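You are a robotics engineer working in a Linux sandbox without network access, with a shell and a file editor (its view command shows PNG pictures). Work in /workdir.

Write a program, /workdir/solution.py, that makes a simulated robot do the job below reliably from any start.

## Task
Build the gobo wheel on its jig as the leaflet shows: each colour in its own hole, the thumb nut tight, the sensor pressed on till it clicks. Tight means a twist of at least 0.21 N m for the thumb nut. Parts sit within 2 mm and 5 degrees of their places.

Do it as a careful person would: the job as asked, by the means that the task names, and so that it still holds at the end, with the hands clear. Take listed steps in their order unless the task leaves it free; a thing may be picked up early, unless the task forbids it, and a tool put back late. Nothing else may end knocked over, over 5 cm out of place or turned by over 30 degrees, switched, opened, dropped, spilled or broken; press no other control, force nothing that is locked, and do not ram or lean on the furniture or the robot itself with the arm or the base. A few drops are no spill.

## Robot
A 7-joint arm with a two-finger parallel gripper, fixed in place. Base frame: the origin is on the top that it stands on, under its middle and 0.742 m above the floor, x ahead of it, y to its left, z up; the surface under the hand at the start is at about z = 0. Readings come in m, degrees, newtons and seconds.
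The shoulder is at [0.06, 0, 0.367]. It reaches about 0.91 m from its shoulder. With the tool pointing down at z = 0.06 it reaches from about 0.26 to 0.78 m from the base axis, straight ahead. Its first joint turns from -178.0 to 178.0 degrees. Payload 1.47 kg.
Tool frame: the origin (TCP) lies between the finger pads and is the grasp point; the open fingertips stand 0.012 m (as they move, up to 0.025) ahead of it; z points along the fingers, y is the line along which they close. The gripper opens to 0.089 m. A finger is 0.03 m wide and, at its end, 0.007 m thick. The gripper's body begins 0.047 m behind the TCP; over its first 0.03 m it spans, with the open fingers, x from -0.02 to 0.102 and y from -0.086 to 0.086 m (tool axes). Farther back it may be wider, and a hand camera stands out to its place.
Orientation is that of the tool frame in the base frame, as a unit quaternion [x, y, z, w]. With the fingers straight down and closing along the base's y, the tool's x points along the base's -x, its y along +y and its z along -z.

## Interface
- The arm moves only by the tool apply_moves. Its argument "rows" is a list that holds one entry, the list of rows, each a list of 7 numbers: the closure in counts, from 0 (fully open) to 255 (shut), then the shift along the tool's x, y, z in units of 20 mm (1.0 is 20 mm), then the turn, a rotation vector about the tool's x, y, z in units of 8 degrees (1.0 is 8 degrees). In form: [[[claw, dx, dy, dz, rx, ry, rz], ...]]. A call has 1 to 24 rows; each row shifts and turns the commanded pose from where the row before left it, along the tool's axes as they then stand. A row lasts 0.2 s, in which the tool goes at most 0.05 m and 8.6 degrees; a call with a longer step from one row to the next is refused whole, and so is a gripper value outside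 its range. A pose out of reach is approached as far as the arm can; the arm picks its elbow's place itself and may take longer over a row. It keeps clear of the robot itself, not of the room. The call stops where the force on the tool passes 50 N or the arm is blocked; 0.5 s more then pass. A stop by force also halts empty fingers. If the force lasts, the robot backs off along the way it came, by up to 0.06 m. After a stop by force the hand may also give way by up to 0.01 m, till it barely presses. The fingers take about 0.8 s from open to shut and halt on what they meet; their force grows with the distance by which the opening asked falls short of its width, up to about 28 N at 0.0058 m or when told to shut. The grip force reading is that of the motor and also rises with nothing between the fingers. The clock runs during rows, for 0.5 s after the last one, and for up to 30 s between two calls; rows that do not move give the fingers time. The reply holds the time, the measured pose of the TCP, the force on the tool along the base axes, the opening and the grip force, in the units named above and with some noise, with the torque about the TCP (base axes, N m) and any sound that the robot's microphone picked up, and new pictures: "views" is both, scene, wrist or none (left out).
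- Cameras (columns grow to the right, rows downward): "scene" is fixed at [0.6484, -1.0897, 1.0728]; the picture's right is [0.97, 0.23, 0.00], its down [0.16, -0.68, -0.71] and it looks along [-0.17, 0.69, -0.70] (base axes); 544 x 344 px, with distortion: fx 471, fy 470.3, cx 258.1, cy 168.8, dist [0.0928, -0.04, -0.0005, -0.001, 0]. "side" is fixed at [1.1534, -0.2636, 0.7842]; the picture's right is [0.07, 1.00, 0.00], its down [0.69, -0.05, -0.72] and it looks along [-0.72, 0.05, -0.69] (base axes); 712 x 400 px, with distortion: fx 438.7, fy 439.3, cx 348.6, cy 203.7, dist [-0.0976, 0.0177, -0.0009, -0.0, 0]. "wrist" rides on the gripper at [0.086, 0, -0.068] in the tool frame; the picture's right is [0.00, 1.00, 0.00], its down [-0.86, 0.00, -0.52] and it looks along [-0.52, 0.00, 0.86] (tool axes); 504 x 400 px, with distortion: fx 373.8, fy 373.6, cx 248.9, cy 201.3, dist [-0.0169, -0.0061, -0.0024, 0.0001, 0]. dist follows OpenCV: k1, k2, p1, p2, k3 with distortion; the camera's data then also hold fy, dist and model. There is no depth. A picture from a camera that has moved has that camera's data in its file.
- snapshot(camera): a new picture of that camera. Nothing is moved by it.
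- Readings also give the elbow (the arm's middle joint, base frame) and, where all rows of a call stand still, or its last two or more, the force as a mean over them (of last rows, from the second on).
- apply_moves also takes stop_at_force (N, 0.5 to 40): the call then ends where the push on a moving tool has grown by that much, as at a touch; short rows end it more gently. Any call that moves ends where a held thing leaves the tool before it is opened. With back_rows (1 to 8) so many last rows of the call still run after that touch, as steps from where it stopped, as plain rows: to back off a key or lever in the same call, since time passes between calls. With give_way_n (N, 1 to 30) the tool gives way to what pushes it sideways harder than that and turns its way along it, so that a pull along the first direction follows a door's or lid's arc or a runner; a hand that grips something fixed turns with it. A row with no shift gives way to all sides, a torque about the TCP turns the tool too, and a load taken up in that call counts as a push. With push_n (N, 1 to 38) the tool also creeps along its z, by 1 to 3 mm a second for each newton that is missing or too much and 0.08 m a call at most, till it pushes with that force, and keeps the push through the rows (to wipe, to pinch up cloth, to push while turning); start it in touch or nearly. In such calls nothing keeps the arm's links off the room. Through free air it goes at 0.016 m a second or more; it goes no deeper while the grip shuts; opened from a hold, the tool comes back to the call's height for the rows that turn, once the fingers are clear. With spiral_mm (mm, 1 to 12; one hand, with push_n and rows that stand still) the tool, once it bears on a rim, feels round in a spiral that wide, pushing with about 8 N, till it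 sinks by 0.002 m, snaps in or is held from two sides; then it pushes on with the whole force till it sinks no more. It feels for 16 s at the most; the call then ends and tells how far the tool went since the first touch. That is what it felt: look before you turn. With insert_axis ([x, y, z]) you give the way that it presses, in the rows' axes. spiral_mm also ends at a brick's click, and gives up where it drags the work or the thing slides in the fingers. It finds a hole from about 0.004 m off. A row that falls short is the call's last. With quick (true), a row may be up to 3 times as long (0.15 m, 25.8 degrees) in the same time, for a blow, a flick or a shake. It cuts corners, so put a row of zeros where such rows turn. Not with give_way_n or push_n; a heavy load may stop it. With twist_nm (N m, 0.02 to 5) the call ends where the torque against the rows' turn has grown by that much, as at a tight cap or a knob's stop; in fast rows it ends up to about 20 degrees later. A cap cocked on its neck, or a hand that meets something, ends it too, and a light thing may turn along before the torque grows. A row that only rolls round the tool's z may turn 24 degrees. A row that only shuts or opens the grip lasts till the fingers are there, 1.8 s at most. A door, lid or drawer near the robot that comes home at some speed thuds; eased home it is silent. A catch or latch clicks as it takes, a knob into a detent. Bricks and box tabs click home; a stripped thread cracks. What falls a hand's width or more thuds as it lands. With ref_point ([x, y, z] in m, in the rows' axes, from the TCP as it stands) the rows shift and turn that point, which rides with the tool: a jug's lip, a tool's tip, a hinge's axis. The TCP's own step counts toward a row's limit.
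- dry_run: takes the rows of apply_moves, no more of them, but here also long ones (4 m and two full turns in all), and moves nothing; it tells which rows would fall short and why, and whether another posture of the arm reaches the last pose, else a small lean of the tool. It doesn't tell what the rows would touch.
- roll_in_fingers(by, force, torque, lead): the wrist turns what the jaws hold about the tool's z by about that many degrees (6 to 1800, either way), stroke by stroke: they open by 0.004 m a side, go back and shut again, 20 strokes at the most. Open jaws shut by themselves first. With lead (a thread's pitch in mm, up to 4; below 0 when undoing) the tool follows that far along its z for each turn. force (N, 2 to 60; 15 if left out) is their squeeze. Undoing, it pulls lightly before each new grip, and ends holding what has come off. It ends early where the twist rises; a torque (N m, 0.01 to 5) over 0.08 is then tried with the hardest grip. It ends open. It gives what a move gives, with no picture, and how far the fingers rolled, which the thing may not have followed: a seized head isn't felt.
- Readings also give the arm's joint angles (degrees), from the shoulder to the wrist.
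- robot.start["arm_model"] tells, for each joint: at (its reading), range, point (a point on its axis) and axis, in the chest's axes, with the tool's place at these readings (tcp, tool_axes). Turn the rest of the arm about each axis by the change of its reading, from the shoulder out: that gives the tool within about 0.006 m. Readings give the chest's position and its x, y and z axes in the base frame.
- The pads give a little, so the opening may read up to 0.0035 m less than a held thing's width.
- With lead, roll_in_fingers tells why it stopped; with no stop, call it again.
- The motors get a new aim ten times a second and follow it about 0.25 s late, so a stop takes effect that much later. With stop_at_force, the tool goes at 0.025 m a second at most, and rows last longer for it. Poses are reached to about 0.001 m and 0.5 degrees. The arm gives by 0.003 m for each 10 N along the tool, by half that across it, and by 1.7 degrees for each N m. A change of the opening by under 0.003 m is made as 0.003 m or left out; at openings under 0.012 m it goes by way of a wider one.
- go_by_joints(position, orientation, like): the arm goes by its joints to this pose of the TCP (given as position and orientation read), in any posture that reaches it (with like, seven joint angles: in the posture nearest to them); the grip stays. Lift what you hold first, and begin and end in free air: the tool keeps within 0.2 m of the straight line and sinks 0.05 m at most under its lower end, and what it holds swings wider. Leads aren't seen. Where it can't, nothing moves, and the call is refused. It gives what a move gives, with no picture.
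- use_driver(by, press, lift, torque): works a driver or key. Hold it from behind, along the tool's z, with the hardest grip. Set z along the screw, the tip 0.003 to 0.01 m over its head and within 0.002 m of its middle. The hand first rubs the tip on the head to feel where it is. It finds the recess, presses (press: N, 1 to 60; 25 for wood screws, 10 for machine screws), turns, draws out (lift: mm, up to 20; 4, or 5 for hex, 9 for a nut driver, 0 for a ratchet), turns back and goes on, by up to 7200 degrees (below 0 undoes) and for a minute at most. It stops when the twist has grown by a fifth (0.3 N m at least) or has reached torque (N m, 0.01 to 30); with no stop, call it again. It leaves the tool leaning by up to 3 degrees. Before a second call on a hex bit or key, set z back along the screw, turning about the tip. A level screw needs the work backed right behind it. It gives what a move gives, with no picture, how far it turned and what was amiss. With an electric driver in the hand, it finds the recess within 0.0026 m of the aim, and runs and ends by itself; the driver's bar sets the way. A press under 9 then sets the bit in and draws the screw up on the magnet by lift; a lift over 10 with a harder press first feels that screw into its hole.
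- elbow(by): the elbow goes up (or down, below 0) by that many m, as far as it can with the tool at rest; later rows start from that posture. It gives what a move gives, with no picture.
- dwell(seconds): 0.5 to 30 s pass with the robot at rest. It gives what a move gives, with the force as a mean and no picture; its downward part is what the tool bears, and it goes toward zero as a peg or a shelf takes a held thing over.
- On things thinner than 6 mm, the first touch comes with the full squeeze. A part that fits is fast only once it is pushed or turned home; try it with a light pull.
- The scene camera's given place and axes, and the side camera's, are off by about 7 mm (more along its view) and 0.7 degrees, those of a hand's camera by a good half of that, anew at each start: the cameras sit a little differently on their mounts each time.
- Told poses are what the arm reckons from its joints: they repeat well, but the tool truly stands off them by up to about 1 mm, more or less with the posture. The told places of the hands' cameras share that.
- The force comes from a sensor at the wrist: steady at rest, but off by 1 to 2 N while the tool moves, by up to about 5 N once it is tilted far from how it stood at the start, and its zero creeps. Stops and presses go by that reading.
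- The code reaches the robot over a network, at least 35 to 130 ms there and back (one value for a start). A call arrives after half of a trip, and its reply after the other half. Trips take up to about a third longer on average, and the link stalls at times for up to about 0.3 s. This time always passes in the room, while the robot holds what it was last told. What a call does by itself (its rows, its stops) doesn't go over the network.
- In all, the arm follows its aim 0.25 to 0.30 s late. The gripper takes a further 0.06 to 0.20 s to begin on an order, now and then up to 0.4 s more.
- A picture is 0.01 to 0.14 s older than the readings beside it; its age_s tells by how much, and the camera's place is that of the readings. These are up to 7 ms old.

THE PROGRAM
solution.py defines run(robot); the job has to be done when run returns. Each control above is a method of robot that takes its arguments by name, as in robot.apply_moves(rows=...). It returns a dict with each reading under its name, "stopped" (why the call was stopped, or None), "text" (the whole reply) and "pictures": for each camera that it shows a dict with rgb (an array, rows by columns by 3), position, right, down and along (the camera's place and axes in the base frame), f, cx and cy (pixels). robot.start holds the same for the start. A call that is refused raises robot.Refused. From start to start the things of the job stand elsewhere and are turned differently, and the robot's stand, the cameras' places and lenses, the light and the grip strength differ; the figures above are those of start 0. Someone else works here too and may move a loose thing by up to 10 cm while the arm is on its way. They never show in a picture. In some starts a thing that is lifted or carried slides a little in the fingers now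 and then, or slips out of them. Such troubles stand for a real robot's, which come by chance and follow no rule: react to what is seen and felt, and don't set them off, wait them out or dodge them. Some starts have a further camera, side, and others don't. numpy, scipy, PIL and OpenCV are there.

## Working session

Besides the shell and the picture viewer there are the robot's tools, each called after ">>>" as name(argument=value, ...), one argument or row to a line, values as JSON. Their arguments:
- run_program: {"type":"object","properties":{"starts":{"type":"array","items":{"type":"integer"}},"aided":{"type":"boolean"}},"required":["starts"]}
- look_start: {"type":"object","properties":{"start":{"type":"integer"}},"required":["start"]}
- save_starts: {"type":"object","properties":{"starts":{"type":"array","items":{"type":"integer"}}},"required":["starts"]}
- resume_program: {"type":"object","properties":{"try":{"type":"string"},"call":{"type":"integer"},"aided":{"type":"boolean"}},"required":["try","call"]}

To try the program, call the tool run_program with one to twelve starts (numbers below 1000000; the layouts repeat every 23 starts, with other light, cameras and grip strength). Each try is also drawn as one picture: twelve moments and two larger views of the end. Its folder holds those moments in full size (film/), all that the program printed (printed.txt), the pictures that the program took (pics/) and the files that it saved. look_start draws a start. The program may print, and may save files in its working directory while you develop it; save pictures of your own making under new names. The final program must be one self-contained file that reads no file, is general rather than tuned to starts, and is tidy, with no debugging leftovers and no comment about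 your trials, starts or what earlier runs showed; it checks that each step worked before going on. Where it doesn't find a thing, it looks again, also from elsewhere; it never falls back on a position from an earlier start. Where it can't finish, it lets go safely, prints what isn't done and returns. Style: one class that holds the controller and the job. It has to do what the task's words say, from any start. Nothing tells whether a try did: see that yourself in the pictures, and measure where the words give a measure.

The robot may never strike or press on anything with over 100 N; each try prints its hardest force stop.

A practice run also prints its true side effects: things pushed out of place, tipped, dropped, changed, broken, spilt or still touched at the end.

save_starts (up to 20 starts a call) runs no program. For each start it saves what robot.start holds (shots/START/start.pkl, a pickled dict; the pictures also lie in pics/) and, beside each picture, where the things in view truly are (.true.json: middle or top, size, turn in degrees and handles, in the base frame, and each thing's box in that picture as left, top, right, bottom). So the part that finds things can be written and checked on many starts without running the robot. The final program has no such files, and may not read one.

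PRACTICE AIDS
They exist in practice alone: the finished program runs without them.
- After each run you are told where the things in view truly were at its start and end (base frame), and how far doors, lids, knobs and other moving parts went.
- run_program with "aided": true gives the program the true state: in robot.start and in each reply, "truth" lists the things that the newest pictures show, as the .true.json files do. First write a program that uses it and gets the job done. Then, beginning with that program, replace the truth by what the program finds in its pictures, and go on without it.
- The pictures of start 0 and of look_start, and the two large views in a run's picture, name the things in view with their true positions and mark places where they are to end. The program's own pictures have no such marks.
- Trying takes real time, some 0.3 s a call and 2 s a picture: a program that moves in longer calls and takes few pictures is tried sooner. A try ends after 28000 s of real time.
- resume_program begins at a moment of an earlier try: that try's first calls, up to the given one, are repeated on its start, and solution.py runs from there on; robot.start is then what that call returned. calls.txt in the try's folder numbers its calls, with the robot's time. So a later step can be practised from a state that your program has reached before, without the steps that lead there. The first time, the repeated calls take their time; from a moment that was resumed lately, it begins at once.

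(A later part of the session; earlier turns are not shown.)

>>> run_program(
  starts=[0,1,2,3],
  aided=true,
)

```text
start 0: the program ran to its end; ended at 889 s after 489 calls; force stops 0; side effects: none; picture: runs/012_start0/film.png
truly, at the start (base frame, m): gobo carrier middle [0.268, 0.029, 0.008], turned -31.0 degrees; red gobo middle [0.485, -0.337, 0.009], turned -42.0 degrees; white gobo middle [0.421, -0.245, 0.009], turned 4.0 degrees; green gobo middle [0.706, -0.456, 0.009], turned 45.0 degrees; orange gobo middle [0.456, 0.021, 0.009], turned 86.0 degrees; purple gobo middle [0.513, -0.185, 0.009], turned 138.0 degrees; yellow gobo middle [0.528, -0.386, 0.009], turned 161.0 degrees; blue gobo middle [0.603, -0.249, 0.009], turned 101.0 degrees; pink gobo middle [0.581, -0.054, 0.009], turned 133.0 degrees; retaining disc middle [0.334, 0.28, 0.007], turned -65.0 degrees; nylon collar middle [0.462, 0.169, 0.005], turned 64.0 degrees; thumb nut middle [0.652, -0.044, 0.007], turned 11.0 degrees; index sensor middle [0.606, -0.127, 0.011], turned 77.0 degrees; leaflet middle [0.716, 0.114, 0.133], turned -49.0 degrees
truly, at the end (base frame, m): gobo carrier middle [0.405, -0.096, 0.066], turned -53.0 degrees; red gobo middle [0.46, -0.109, 0.065], turned -93.0 degrees; white gobo middle [0.455, -0.071, 0.065], turned 42.0 degrees; green gobo middle [0.426, -0.045, 0.065], turned 69.0 degrees; orange gobo middle [0.389, -0.043, 0.065], turned 2.0 degrees; purple gobo middle [0.358, -0.066, 0.065], turned -123.0 degrees; yellow gobo middle [0.35, -0.103, 0.065], turned 120.0 degrees; blue gobo middle [0.367, -0.137, 0.065], turned 90.0 degrees; pink gobo middle [0.402, -0.153, 0.065], turned 62.0 degrees; retaining disc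 middle [0.405, -0.095, 0.081], turned -110.0 degrees; nylon collar middle [0.405, -0.096, 0.092], turned 53.0 degrees; thumb nut middle [0.405, -0.096, 0.104], turned -21.0 degrees; index sensor middle [0.604, -0.132, 0.011], turned 74.0 degrees; leaflet middle [0.716, 0.114, 0.133], turned -49.0 degrees
LOST yellow
Stopped: sensor could not be gripped. Not done: sensor.

start 1: the program ran to its end; ended at 277 s after 167 calls; force stops 0; side effects: none; picture: runs/012_start1/film.png
truly, at the start (base frame, m): gobo carrier middle [0.2, 0.657, 0.008], turned -19.0 degrees; red gobo middle [0.059, 0.393, 0.009], turned -3.0 degrees; white gobo middle [0.321, 0.147, 0.009], turned -84.0 degrees; green gobo middle [0.367, 0.077, 0.009], turned 89.0 degrees; orange gobo middle [0.427, 0.429, 0.009], turned -63.0 degrees; purple gobo middle [0.463, 0.112, 0.009], turned -49.0 degrees; yellow gobo middle [0.208, 0.251, 0.009], turned -155.0 degrees; blue gobo middle [0.168, 0.468, 0.009], turned 0.0 degrees; pink gobo middle [0.408, 0.507, 0.009], turned -161.0 degrees; retaining disc middle [0.475, 0.241, 0.007], turned -175.0 degrees; nylon collar middle [0.317, 0.282, 0.005], turned -35.0 degrees; thumb nut middle [0.373, 0.261, 0.007], turned -90.0 degrees; index sensor middle [0.265, -0.106, 0.011], turned 151.0 degrees
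truly, at the end (base frame, m): gobo carrier middle [0.286, 0.419, 0.066], turned -90.0 degrees; red gobo middle [0.059, 0.393, 0.009], turned -3.0 degrees; white gobo middle [0.341, 0.409, 0.065], turned -7.0 degrees; green gobo middle [0.335, 0.447, 0.065], turned 30.0 degrees; orange gobo middle [0.305, 0.471, 0.065], turned -24.0 degrees; purple gobo middle [0.463, 0.112, 0.009], turned -49.0 degrees; yellow gobo middle [0.208, 0.251, 0.009], turned -155.0 degrees; blue gobo middle [0.168, 0.468, 0.009], turned 0.0 degrees; pink gobo middle [0.408, 0.507, 0.009], turned -161.0 degrees; retaining disc middle [0.475, 0.241, 0.007], turned -175.0 degrees; nylon collar middle [0.317, 0.282, 0.005], turned -35.0 degrees; thumb nut middle [0.373, 0.261, 0.007], turned -90.0 degrees; index sensor middle [0.265, -0.106, 0.011], turned 151.0 degrees; leaflet middle [0.675, 0.289, 0.133], turned -95.0 degrees
Stopped: red is out of reach. Not done: red, pink, blue, yellow, purple, disc, collar, nut, sensor.

start 2: the program ran to its end; ended at 770 s after 402 calls; force stops 0; side effects: none; picture: runs/012_start2/film.png
truly, at the start (base frame, m): gobo carrier middle [0.248, 0.094, 0.008], turned -14.0 degrees; red gobo middle [0.628, -0.236, 0.009], turned -180.0 degrees; white gobo middle [0.8, -0.259, 0.009], turned 1.0 degrees; green gobo middle [0.643, -0.174, 0.009], turned -33.0 degrees; orange gobo middle [0.655, -0.376, 0.009], turned 156.0 degrees; purple gobo middle [0.78, -0.347, 0.009], turned -14.0 degrees; yellow gobo middle [0.594, -0.12, 0.009], turned 163.0 degrees; blue gobo middle [0.576, -0.052, 0.009], turned 26.0 degrees; pink gobo middle [0.424, 0.067, 0.009], turned 14.0 degrees; retaining disc middle [0.469, 0.163,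 0.007], turned -47.0 degrees; nylon collar middle [0.358, 0.272, 0.005], turned 13.0 degrees; thumb nut middle [0.454, -0.227, 0.007], turned -100.0 degrees; index sensor middle [0.517, 0.059, 0.011], turned -60.0 degrees; leaflet middle [0.609, 0.301, 0.133], turned -40.0 degrees
truly, at the end (base frame, m): gobo carrier middle [0.43, -0.061, 0.066], turned -43.0 degrees; red gobo middle [0.486, -0.063, 0.065], turned 141.0 degrees; white gobo middle [0.475, -0.027, 0.065], turned 3.0 degrees; green gobo middle [0.443, -0.006, 0.065], turned -11.0 degrees; orange gobo middle [0.405, -0.011, 0.065], turned 136.0 degrees; purple gobo middle [0.379, -0.038, 0.065], turned 83.0 degrees; yellow gobo middle [0.377, -0.077, 0.065], turned 117.0 degrees; blue gobo middle [0.4, -0.108, 0.065], turned -35.0 degrees; pink gobo middle [0.437, -0.117, 0.065], turned -127.0 degrees; retaining disc middle [0.43, -0.06, 0.081], turned -40.0 degrees; nylon collar middle [0.43, -0.06, 0.092], turned -40.0 degrees; thumb nut middle [0.43, -0.06, 0.104], turned -53.0 degrees; index sensor middle [0.651, -0.074, 0.012], turned -163.0 degrees; leaflet middle [0.609, 0.301, 0.133], turned -40.0 degrees
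The gobo wheel is built.

start 3: the program ran to its end; ended at 340 s after 172 calls; force stops 0; side effects: none; picture: runs/012_start3/film.png
truly, at the start (base frame, m): gobo carrier middle [0.503, 0.261, 0.008], turned -68.0 degrees; red gobo middle [0.372, -0.171, 0.009], turned -123.0 degrees; white gobo middle [0.345, 0.144, 0.009], turned -115.0 degrees; green gobo middle [0.174, -0.276, 0.009], turned 12.0 degrees; orange gobo middle [0.47, -0.04, 0.009], turned 37.0 degrees; purple gobo middle [0.265, 0.032, 0.009], turned -163.0 degrees; yellow gobo middle [0.008, -0.209, 0.009], turned -171.0 degrees; blue gobo middle [0.201, -0.001, 0.009], turned 68.0 degrees; pink gobo middle [0.574, -0.04, 0.009], turned 38.0 degrees; retaining disc middle [0.631, 0.029, 0.007], turned -112.0 degrees; nylon collar middle [0.76, 0.06, 0.005], turned 12.0 degrees; thumb nut middle [0.271, -0.126, 0.007], turned 170.0 degrees; index sensor middle [0.153, -0.343, 0.011], turned -121.0 degrees; leaflet middle [0.634, -0.263, 0.133], turned -131.0 degrees
truly, at the end (base frame, m): gobo carrier middle [0.397, 0.044, 0.066], turned -131.0 degrees; red gobo middle [0.372, -0.171, 0.009], turned -123.0 degrees; white gobo middle [0.345, 0.144, 0.009], turned -115.0 degrees; green gobo middle [0.453, 0.033, 0.065], turned 170.0 degrees; orange gobo middle [0.447, 0.07, 0.065], turned 106.0 degrees; purple gobo middle [0.265, 0.032, 0.009], turned -163.0 degrees; yellow gobo middle [0.008, -0.209, 0.009], turned -171.0 degrees; blue gobo middle [0.201, -0.001, 0.009], turned 68.0 degrees; pink gobo middle [0.574, -0.04, 0.009], turned 38.0 degrees; retaining disc middle [0.631, 0.029, 0.007], turned -112.0 degrees; nylon collar middle [0.76, 0.06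, 0.005], turned 12.0 degrees; thumb nut middle [0.271, -0.126, 0.007], turned 170.0 degrees; index sensor middle [0.153, -0.343, 0.011], turned -121.0 degrees
Stopped: white could not be gripped. Not done: white, red, pink, blue, yellow, purple, disc, collar, nut, sensor.
```

```bash
cd /workdir && ls && wc -l src/*
```

```text
ba0.py
build.sh
coarse.pkl
core.py
dev.py
kin.py
lib0.py
meas.py
mk.sh
mont.py
pics
runs
shots
show.py
sight.pkl
solution.py
src
start0
t1.py
t2.py
t3.py
t4.py
t5.py
t6.py
t_common.py
v
  174 src/a_head.py
  321 src/b_vision.py
  143 src/c_plan.py
  450 src/d_job.py
   63 src/z_dev.py
 1151 total
```

```bash
cd /workdir && cat src/a_head.py src/b_vision.py
```

```text
"""Builds the gobo wheel on its jig, guided by the wrist camera and the force sensor.

Lengths are in metres and angles in degrees, except that shapes are written in mm.
A frame is a 4 x 4 matrix.  A hand pose is (x, y, z, yaw, tilt): the camera side of the hand
faces yaw, the fingers lean that way by tilt, and they always close along a level line.
"""
from colorsys import rgb_to_hsv
from itertools import product
from types import SimpleNamespace

import cv2
import numpy as np
from scipy.optimize import linear_sum_assignment
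from scipy.spatial import ConvexHull
from scipy.spatial.transform import Rotation

MM = 0.001
REACH = np.array([-0.3, -0.9]), np.array([0.96, 0.9])
FAINT_EDGE = 3.0
MAP_CELL = 0.01
UNKNOWN_HEIGHT = 0.15
HELD_DOUBT = (3, 3, 3, 4, 4, 3)


# ---------------------------------------------------------------- frames and shapes

def frame(x=0.0, y=0.0, z=0.0, yaw=0.0, pitch=0.0, roll=0.0):
    result = np.eye(4)
    result[:3, :3] = Rotation.from_euler("ZYX", [yaw, pitch, roll], degrees=True).as_matrix()
    result[:3, 3] = x, y, z
    return result


def hand_frame(pose):
    x, y, z, yaw, tilt = pose
    return frame(x, y, z, yaw, -tilt, 180.0)


def moved(place, points):
    return np.asarray(points) @ place[:3, :3].T + place[:3, 3]


def yaw_of(place):
    return np.degrees(np.arctan2(place[1, 0], place[0, 0]))


def apart(first, second):
    return np.linalg.norm(first[:2, 3] - second[:2, 3])


def wrapped(angle, period=360.0):
    return (angle + period / 2) % period - period / 2


def polar(radius, angle):
    return radius * np.array([np.cos(np.radians(angle)), np.sin(np.radians(angle))])


def ring(radius, z, centre=(0, 0), count=32):
    """Edge samples of a level circle: rows of a point and its tangent."""
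    out = polar(1.0, np.arange(count) * 360 / count).T
    points = np.c_[centre + radius * out, np.full(count, z)]
    return np.c_[points * MM, -out[:, 1], out[:, 0], np.zeros(count)]


def line(start, end, count):
    start, along = np.array(start, float), np.subtract(end, start)
    points = start + np.linspace(0.12, 0.88, count)[:, None] * along
    return np.c_[points * MM, np.tile(along / np.linalg.norm(along), (count, 1))]


def rectangle(x0, x1, half_y, z, count):
    corners = [(x0, -half_y, z), (x1, -half_y, z), (x1, half_y, z), (x0, half_y, z)]
    return np.vstack([line(corners[i - 1], corners[i], count) for i in range(4)])


def box(xs, ys, zs):
    """Corners of a convex solid."""
    return np.array(list(product(xs, ys, zs)), float) * MM


def drum(radius, z0, z1, centre=(0, 0)):
    return np.vstack([ring(radius, z, centre, 16)[:, :3] for z in (z0, z1)])


# ---------------------------------------------------------------- the job, as the leaflet shows it

HOLE_ORDER = ["red", "white", "green", "orange", "purple", "yellow", "blue", "pink"]
GOBO_STEPS = ["orange", "green", "white", "red", "pink", "blue", "yellow", "purple"]
STEPS = ["carrier", *GOBO_STEPS, "disc", "collar", "nut", "sensor"]
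PLATES = ["carrier", "disc"]
HOLES = {colour: polar(56, 40 * (i + 1)) for i, colour in enumerate(HOLE_ORDER)}

JIG_EDGES = np.vstack([
    rectangle(-100, 116.5, 75, 8, 16), rectangle(-28.5, 28.5, 28.5, 50, 6), ring(22, 58),
    rectangle(81.5, 106.5, 12.5, 61.6, 4),
    *[ring(3.6, 9.8, centre, 8) for centre in product((-88, 104.3), (-63, 63))]])
JIG_SOLIDS = [box((-100, 116.5), (-75, 75), (0, 10)), box((-29, 29), (-29, 29), (0, 58)),
              box((81.5, 106.5), (-12.5, 12.5), (0, 70)), drum(5, 58, 110)]


CARRIER_ROUND = np.vstack([ring(77.7, 4, count=64), ring(19.3, 16), ring(5.4, 16, count=12)])
CARRIER_EDGES = np.vstack([
    CARRIER_ROUND, ring(3.2, 16, (0, -14), 16), ring(10.6, 4, (56, 0)),
    *[ring(13.9, 4, centre, 20) for centre in HOLES.values()]])
DISC_ROUND = np.vstack([ring(43.3, 3, count=48), ring(15.5, 13, count=24), ring(5.3, 13, count=12)])
DISC_EDGES = np.vstack([DISC_ROUND, *[ring(7.6, 3, polar(28.85, 60 * i), 12) for i in range(6)]])
SENSOR_EDGES = np.vstack([rectangle(-9.75, 9.75, 11.75, 21, 8), rectangle(-22, -9.75, 4.3, 10, 4)])



def part(edges, probe, solids, grips, seat, hue=None, outline=None, period=0):
    """What is known of a part.

    edges: those of its top; outline: those that look alike at any yaw; period: of its yaw, 0 if round;
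    probe: where its colour shows; hue: None for a white, grey or black part;
    grips: width between the jaws, height of the fingertips, and the hand's yaws against the part;
    seat: where its foot ends, in the frame of the jig.
    """
    corners = np.vstack(solids)
    return SimpleNamespace(
        edges=edges, outline=edges if outline is None else outline, period=period, probe=probe[:, :3],
        hue=hue, solids=solids, seat=np.array(seat) * MM,
        grips=[(width * MM, tips * MM, turns) for width, tips, turns in grips],
        radius=np.hypot(*corners[:, :2].T).max(), height=corners[:, 2].max())


ANY_YAW = range(0, 360, 10)
GOBO_EDGES = np.vstack([ring(16, 18), ring(11.9, 18)])
GOBO_HUES = dict(red=1, orange=23, yellow=53, green=127, blue=222, purple=266, pink=329, white=None)
PARTS = {
    **{colour: part(GOBO_EDGES, ring(14, 18), [drum(16, 0, 18)], [(32, 8.5, ANY_YAW)], (*HOLES[colour], 56), hue)
       for colour, hue in GOBO_HUES.items()},
    "carrier": part(CARRIER_EDGES, ring(33, 4), [drum(77.7, 0, 4), drum(19.3, 0, 16)], [(38.6, 6.5, ANY_YAW)],
                    (0, 0, 58), outline=CARRIER_ROUND, period=360),
    "disc": part(DISC_EDGES, ring(40, 3), [drum(43.3, 0, 3), drum(15.5, 0, 13)], [(31, 5.5, ANY_YAW)],
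                 (0, 0, 74), outline=DISC_ROUND, period=60),
    "collar": part(np.vstack([ring(10.7, 10), ring(5.2, 10, count=20)]), ring(8, 10), [drum(10.7, 0, 10)],
                   [(21.4, 2.5, ANY_YAW)], (0, 0, 87)),
    "nut": part(np.vstack([ring(14.6, 13), ring(5.25, 13, count=20)]), ring(10, 13), [drum(14.6, 0, 13)],
                [(29.2, 4, ANY_YAW)], (0, 0, 97), hue=45),
    "sensor": part(SENSOR_EDGES, ring(6, 21),
                   [box((-9.75, 9.75), (-11.75, 11.75), (0, 21)), box((-22, 0), (-4.3, 4.3), (0, 10))],
                   [(23.5, 7, (0, 180)), (19.5, 12.5, (90, 270))], (94, 0, 62), hue=185,
                   outline=ring(11, 21), period=360),
}
SENSOR_NOSE = ring(2, 10, (-17.5, 0), 8)[:, :3]


def on_leaflet(across, up):
    return across, -96.5 + up * 0.5, 4.5 + up * 0.866


LEAFLET_EDGES = np.vstack([
    *[line(on_leaflet(-250, up), on_leaflet(250, up), 12) for up in (0, 94, 182, 270, 300)],
    *[line(on_leaflet(across, -20), on_leaflet(across, 300), 12) for across in (-210, 0, 210)]])
LEAFLET_PRINT = np.array([(*on_leaflet(across, up), 0, 0, 0) for across in np.linspace(-175, 175, 7)
                          for up in (45, 138, 226, 275)]) * MM
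LEAFLET_NORMAL = np.array([0, -0.866, 0.5])
LEAFLET_SOLID = np.array([(x, y, z) for x in (-212, 212)
                          for y, z in ((-102, 0), (50, 268), (60, 268), (100, 0))]) * MM
STAND_SOLIDS = [box((-140, 140), (-130, 217), (68, 104)), drum(112, 0, 70),
                drum(75, 100, 430, (60, 0)), drum(50, 100, 900, (-110, 170))]


def fingertip(opening):
    """How far the fingertips stand ahead of the TCP."""
    return np.interp(opening / MM, [0, 16, 30, 37, 47, 68, 89], [24.5, 25.4, 25, 24.6, 23.4, 19.5, 12.6]) * MM


def finger_solids(opening):
    outline = ((0, 0), (7, 0), (14, 24), (14, 60), (0, 60))
    return [np.array([(x * MM, side * (opening / 2 + y * MM), fingertip(opening) - back * MM)
                      for x in (-15, 15) for y, back in outline]) for side in (1, -1)]


# ---------------------------------------------------------------- pictures

def pixels(view, points, camera=None):
    """Where points of the base frame show in a view; those behind it land far outside."""
    camera = view.camera if camera is None else camera
    local = (points - camera[:3, 3]) @ camera[:3, :3]
    depth = local[..., 2:]
    uv = local[..., :2] / np.maximum(depth, 1e-3) * view.focal + view.centre
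    return np.where(depth > 1e-3, uv, -1e4)


def sample(image, uv):
    grid = np.ascontiguousarray(uv, np.float32).reshape(len(uv), -1, 2)
    values = cv2.remap(image, grid, None, cv2.INTER_LINEAR)
    return values.reshape(uv.shape[:-1] + image.shape[2:])


def covered(view, solids, margin=3):
    """The view with those pixels struck out in which the solids show."""
    hidden = np.zeros(view.usable.shape, np.uint8)
    for corners in solids:
        local = (corners - view.camera[:3, 3]) @ view.camera[:3, :3]
        front, back = local[local[:, 2] > 0.005], local[local[:, 2] <= 0.005]
        if len(front):
            cuts = [a + (b - a) * (a[2] - 0.005) / (a[2] - b[2]) for a in front for b in back]
            uv = pixels(view, np.vstack([front, *cuts]), np.eye(4))
            cv2.fillConvexPoly(hidden, cv2.convexHull(uv.round().astype(np.int32)), 1)
    hidden = cv2.dilate(hidden, np.ones((2 * margin + 1,) * 2, np.uint8))
    return SimpleNamespace(**{**vars(view), "usable": view.usable * (1 - hidden)})


def edge_field(rgb):
    """Per pixel, the edge's direction as a doubled angle, of length near 1 if clear, and edge density."""
    smooth = cv2.GaussianBlur(rgb, (0, 0), 0.9)
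    gx, gy = (cv2.Sobel(smooth, cv2.CV_32F, *order, scale=1 / 8) for order in ((1, 0), (0, 1)))
    xx, yy, xy = (gx * gx).mean(2), (gy * gy).mean(2), (gx * gy).mean(2)
    field = np.dstack([yy - xx, -2 * xy]) / (xx + yy + FAINT_EDGE ** 2)[..., None]
    return np.dstack([field, cv2.GaussianBlur(np.linalg.norm(field, axis=2), (0, 0), 10)])


def make_view(picture):
    focal = np.array([picture["f"], picture.get("fy", picture["f"])])
    centre = np.array([picture["cx"], picture["cy"]])
    matrix = np.array([[focal[0], 0, centre[0]], [0, focal[1], centre[1]], [0, 0, 1]])
    raw = np.asarray(picture["rgb"], np.float32)
    lookup, _ = cv2.initUndistortRectifyMap(matrix, np.array(picture.get("dist", np.zeros(5))), None,
                                            matrix, raw.shape[1::-1], cv2.CV_32FC2)
    rgb = cv2.remap(raw, lookup, None, cv2.INTER_CUBIC, borderMode=cv2.BORDER_REPLICATE)
    usable = cv2.remap(np.ones(raw.shape[:2], np.float32), lookup, None, cv2.INTER_NEAREST)
    camera = np.eye(4)
    camera[:3] = np.transpose([picture[key] for key in ("right", "down", "along", "position")])
    return SimpleNamespace(rgb=rgb, field=edge_field(rgb), focal=focal, centre=centre, camera=camera,
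                           usable=cv2.erode(usable, np.ones((7, 7), np.uint8), borderValue=0))


def level_grid(low, high, cell, z=0.0):
    xs, ys = (np.arange(a, b + cell / 2, cell) for a, b in zip(low, high))
    return np.dstack([*np.meshgrid(xs, ys), np.full((len(ys), len(xs)), z)])


def around(place, span, cell):
    return level_grid(place[:2, 3] - span, place[:2, 3] + span, cell, place[2, 3]).reshape(-1, 3)


def match(view, edges, spots, turns):
    """For each turn and spot of a shape: the share of its samples that agree, and that are in view.

    An edge sample agrees by its direction; a sample with no tangent stands for printed matter.
    """
    field = np.dstack([view.field, np.ones_like(view.usable)]) * view.usable[..., None]
    to_camera = view.camera[:3, :3]
    origins = np.float32((spots - view.camera[:3, 3]) @ to_camera).T[..., None]
    (fx, fy), (cx, cy) = view.focal.tolist(), view.centre.tolist()
    agree, seen = np.zeros((2, len(turns), len(spots)))
    for (k, turn), first in product(enumerate(turns), range(0, len(spots), 2000)):
        points, tangents = (np.float32(part @ turn[:3, :3].T @ to_camera).T[:, None]
                            for part in (edges[:, :3], edges[:, 3:]))
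        x, y, z = origins[:, first:first + 2000] + points
        z = np.maximum(z, 1e-4)
        x, y = x / z, y / z
        found = cv2.remap(field, x * fx + cx, y * fy + cy, cv2.INTER_LINEAR)
        a, b = tangents[0] - x * tangents[2], tangents[1] - y * tangents[2]
        along = (found[..., 0] * (a * a - b * b) + found[..., 1] * 2 * a * b) / (a * a + b * b + 1e-9)
        agree[k, first:first + 2000] = np.where(edges[:, 3:].any(1), along, found[..., 2]).mean(1)
        seen[k, first:first + 2000] = found[..., 3].mean(1)
    return agree, seen


def support(views, edges, spots, turns):
    """How well a shape shows in the views taken together; one that is barely in view scores low."""
    agree, seen = np.sum([match(view, edges, spots, turns) for view in views], 0)
    return agree / np.maximum(seen, 0.7)


def best_place(scores, spots, turns):
    turn, spot = np.unravel_index(scores.argmax(), scores.shape)
    return frame(*spots[spot]) @ turns[turn], scores.max()


def yaws(step, middle=0.0, span=180.0):
    return [frame(yaw=middle + angle) for angle in np.arange(-span, span, step)]


def peaks(view, edges, least, z=0.0):
    """The spots at that height at which a round shape shows best in a view."""
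    cell = 1.7 * (view.camera[2, 3] - z) / view.focal[0]
    middle = view.camera[:2, 3]
    grid = level_grid(np.maximum(middle - 320 * cell, REACH[0]), np.minimum(middle + 320 * cell, REACH[1]), cell, z)
    near = (np.abs(pixels(view, grid + edges[:, :3].mean(0)) - view.centre) < 1.05 * view.centre).all(2)
    scores = np.zeros(near.shape, np.float32)
    scores[near] = support([view], edges[::2], grid[near], [np.eye(4)])[0]
    tops = (scores > least) & (scores == cv2.dilate(scores, np.ones((7, 7), np.uint8)))
    return grid[tops][np.argsort(-scores[tops])[:30]]


def find_jig(views):
    """The jig's place and how well it shows, sought from round things as large as its flange."""
    spots = np.vstack([peaks(view, ring(22, 58, count=48), 0.3)[:8] for view in views])
    if not len(spots):
        return np.eye(4), 0.0
    place, _ = best_place(support(views, JIG_EDGES, spots, yaws(2)), spots, yaws(2))
    spots, turns = around(place, 0.004, 0.001), yaws(0.5, yaw_of(place), 3)
    return best_place(support(views, JIG_EDGES, spots, turns), spots, turns)


def find_leaflet(views):
    """The leaflet's place and how well it shows: first by its print, then by its lines."""
    def scores(edges, spots, turns, chance):
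        total = 0.0
        for view in views:
            sight = view.camera[:3, 3] - spots - [0, 0, 0.13]
            normals = np.array([turn[:3, :3] @ LEAFLET_NORMAL for turn in turns])
            facing = np.maximum(normals @ sight.T, 0) / np.maximum(np.linalg.norm(sight, axis=1), 0.3) ** 3
            agree, seen = match(view, edges, spots, turns)
            total = total + facing * (agree - chance * seen)
        return total

    spots, turns = level_grid(*REACH, 0.03).reshape(-1, 3), yaws(10)
    place, _ = best_place(scores(LEAFLET_PRINT, spots, turns, 0.3), spots, turns)
    spots, turns = around(place, 0.075, 0.003), yaws(1, yaw_of(place), 15)
    place, _ = best_place(scores(LEAFLET_EDGES, spots, turns, 0.2), spots, turns)
    return place, shows(views, LEAFLET_EDGES, place)


def nudge(change):
    """The frame of a small shift and turn (a rotation vector in radians)."""
    result = np.eye(4)
    result[:3, :3], result[:3, 3] = cv2.Rodrigues(change[3:])[0], change[:3]
    return result


def nearest_edges(view, uv, normals, reach):
    """The strongest edge near each pixel, across the given normal, and whether there is one."""
    steps = np.arange(-reach - 1, reach + 1.01, 0.25)
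    profiles = sample(view.rgb, uv[:, None] + normals[:, None] * steps[:, None])
    profiles = cv2.GaussianBlur(profiles, (9, 1), 2.5, borderType=cv2.BORDER_REPLICATE)
    contrast = np.linalg.norm(profiles[:, 8:] - profiles[:, :-8], axis=2)
    crest = (contrast[:, 1:-1] >= contrast[:, 2:]) & (contrast[:, 1:-1] > contrast[:, :-2])
    strength = contrast[:, 1:-1] * crest * np.exp(-(steps[5:-5] / reach) ** 2)
    found = uv + normals * steps[5:-5][strength.argmax(1), None]
    return found, (strength.max(1) > 2 * FAINT_EDGE) & (sample(view.usable, found)[:] > 0.99)


def fit(views, edges, place, doubt, mount_doubt=(0,) * 6, reaches=(5, 3, 2, 2)):
    """Lays a shape onto its edges in the views: its place, and the correction to the camera's mount.

    Each doubt holds the expected errors along and about the three own axes, in mm and degrees.
    """
    scale = np.r_[doubt, mount_doubt] * np.tile(np.repeat([MM, np.pi / 180], 3), 2)
    free = np.flatnonzero(scale)

    def project(change, shift=0.0):
        points = moved(place @ nudge(change[:6]), edges[:, :3] + shift * edges[:, 3:])
        return np.array([pixels(view, points, view.camera @ nudge(change[6:])) for view in views])

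    change = np.zeros(12)
    for reach in reaches:
        uv = project(change)
        along = project(change, 1e-4) - uv
        normals = along[..., ::-1] * [1, -1] / (np.linalg.norm(along, axis=2, keepdims=True) + 1e-12)
        found, valid = map(np.array, zip(*[nearest_edges(*each, reach) for each in zip(views, uv, normals)]))
        slopes = np.array([((project(change + 0.01 * scale * np.eye(12)[k]) - uv) * normals).sum(2)[valid] / 0.01
                           for k in free]).T
        gaps, now = ((found - uv) * normals).sum(2)[valid], change[free] / scale[free]
        step = np.zeros(len(free))
        for tolerance in (reach, reach / 2, 1.0, 0.6, 0.5, 0.5):
            weighted = slopes.T / (1 + ((gaps - slopes @ step) / tolerance) ** 2)
            step = np.linalg.solve(weighted @ slopes + np.eye(len(free)), weighted @ gaps - now)
        change[free] += step * scale[free]
    return place @ nudge(change[:6]), nudge(change[6:])


def shows(views, edges, place):
    turn = place.copy()
    turn[:3, 3] = 0
    return support(views, edges, place[None, :3, 3], [turn]).item()


def colour_at(view, points):
    uv = pixels(view, points)
    usable = sample(view.usable, uv) > 0.99
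    return np.median(sample(view.rgb, uv)[usable], 0) if usable.any() else np.zeros(3)


def paper_white(views, leaflet):
    """The colour of the leaflet's bare paper, against which all colours are judged."""
    points = moved(leaflet, [on_leaflet(*spot) for spot in product(range(-190, 191, 10), range(15, 290, 10))]
                   * np.array(MM))
    found = []
    for view in views:
        if (view.camera[:3, 3] - points[0]) @ leaflet[:3, :3] @ LEAFLET_NORMAL > 0.05:
            uv = pixels(view, points)
            found.extend(sample(view.rgb, uv)[sample(view.usable, uv) > 0.99])
    found = np.array(found)
    return np.median(found[found.sum(1) > np.percentile(found.sum(1), 60)], 0)


def likeness(name, colour):
    """From 0 to 1, how well a white-balanced colour suits a part."""
    hue, saturation, value = rgb_to_hsv(*colour)
    if PARTS[name].hue is None:
        return np.clip((0.26 - saturation) / 0.1, 0, 1) * (value > 0.55 or name in PLATES)
    miss = wrapped(360 * hue - PARTS[name].hue)
    return np.exp(-(miss / 20) ** 4) * np.clip((saturation - 0.08) / 0.15, 0, 1)


def rules_out(name, colour):
    """Whether a colour clearly belongs to another part; glare and deep shade leave that open."""
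    return rgb_to_hsv(*colour)[1] > 0.35 and likeness(name, colour) < 0.3


def settle_on(views, name, place):
    """A part's exact place near a rough one, with its yaw if that matters, and how well it shows."""
    shape = PARTS[name]
    if name == "sensor":
        spots, turns = around(place, 0.004, 0.001), yaws(4)
        scores = support(views, shape.edges, spots, turns)
        for row, turn in zip(scores, turns):
            there = frame(*spots[row.argmax()]) @ turn
            nose, top = (np.mean([colour_at(view, moved(there, points)).max() for view in views])
                         for points in (SENSOR_NOSE, shape.probe))
            row -= 0.3 * min(nose / (top + 1), 1)
        place, _ = best_place(scores, spots, turns)
    else:
        place, _ = fit(views, shape.outline, place, (2, 2, 0, 0, 0, 0), reaches=(3, 2))
        if shape.period:
            spots, turns = place[None, :3, 3], yaws(1, 0, shape.period / 2)
            place, _ = best_place(support(views, shape.edges, spots, turns), spots, turns)
    if shape.period:
        place, _ = fit(views, shape.edges, place, (1.5, 1.5, 0, 0, 0, 3), reaches=(2, 2))
    return place, shows(views, shape.edges, place)


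def sightings(view, names, white, believed, z=0.0):
    """Everything in a view that is shaped like one of the named parts."""
    found = []
    for kin in {id(PARTS[name].edges): name for name in names}.values():
        shape = PARTS[kin]
        spots = peaks(view, shape.outline, 0.3 if kin == "sensor" else 0.45, z)
        if kin == "sensor":
            spots = [spot for spot in spots if likeness(kin, colour_at(view, spot + shape.probe) / white) > 0.2]
        if kin in believed and shape.period:
            spots = [*spots, believed[kin][:3, 3]]
        for spot in spots:
            place, score = settle_on([view], kin, frame(*spot))
            if score > 0.5:
                colour = colour_at(view, moved(place, shape.probe)) / white
                found.append(SimpleNamespace(edges=shape.edges, place=place, score=score, colour=colour))
    return found


def identify(found, names, believed):
    """Shares the sighted things out among the named parts; a part's last known place counts for it."""
    plates = [(sight.place, PARTS[name].radius) for sight in found for name in PLATES
              if sight.edges is PARTS[name].edges and sight.score > 0.6]
    things = []
    for sight in sorted(found, key=lambda each: -each.score):
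        if sight.edges is CARRIER_EDGES or sight.edges is DISC_EDGES or all(
                apart(place, sight.place) > radius for place, radius in plates):
            thing = next((each for each in things if apart(each[0].place, sight.place) < 0.012), [])
            if not thing:
                things.append(thing)
            thing.append(sight)
    merits, choices = np.zeros((len(names), len(things))), {}
    for (i, name), (k, thing) in product(enumerate(names), enumerate(things)):
        sights = [sight for sight in thing if sight.edges is PARTS[name].edges]
        if not sights or sights[0].score < thing[0].score - 0.15:
            continue
        colour = max((sight.colour for sight in sights if sight.score > 0.7 * sights[0].score),
                     key=lambda each: rgb_to_hsv(*each)[1])
        suits = likeness(name, colour)
        stayed = name in believed and apart(believed[name], sights[0].place) < 0.012
        if stayed and not rules_out(name, colour):
            suits = 1.0
        if sights[0].score * suits > 0.5:
            merits[i, k] = sights[0].score * suits + 0.3 * stayed + 0.02 * min(len(sights), 3)
            choices[i, k] = sights[0]
    return {names[i]: choices[i, k] for i, k in zip(*linear_sum_assignment(-merits)) if (i, k) in choices}


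def map_table(views, known, table_colour):
    """On a 1 cm grid: how high unknown things may stand, and where the bare top has been seen.

    Whatever lies on a line of sight to the bare top, the plain floor or a known thing is free air.
    """
    grid = level_grid(*REACH, MAP_CELL)
    heights, bare = np.full(grid.shape[:2], UNKNOWN_HEIGHT), np.zeros(grid.shape[:2], bool)
    for view in views:
        rgb = cv2.GaussianBlur(view.rgb, (0, 0), 2) + 1
        ratio = np.log(rgb / table_colour)
        top = (np.ptp(ratio, axis=2) < 0.1) & (np.abs(ratio.mean(2) + 0.25) < 0.65)
        top = cv2.morphologyEx(np.float32(top), cv2.MORPH_OPEN, np.ones((9, 9), np.uint8))
        plain = (view.field[..., 2] < 0.28) & (np.ptp(ratio, axis=2) < 0.45)
        unknown = covered(view, known, 6).usable
        free = np.maximum.reduce([top, plain, 1 - unknown]) * view.usable
        bare |= sample(top * unknown, pixels(view, grid)) > 0.99
        for z in np.arange(0, UNKNOWN_HEIGHT, 0.01):
            heights = np.where(sample(free, pixels(view, grid + [0, 0, z])) > 0.99, np.minimum(heights, z), heights)
    return cv2.dilate(heights, np.ones((3, 3), np.uint8)), bare
```

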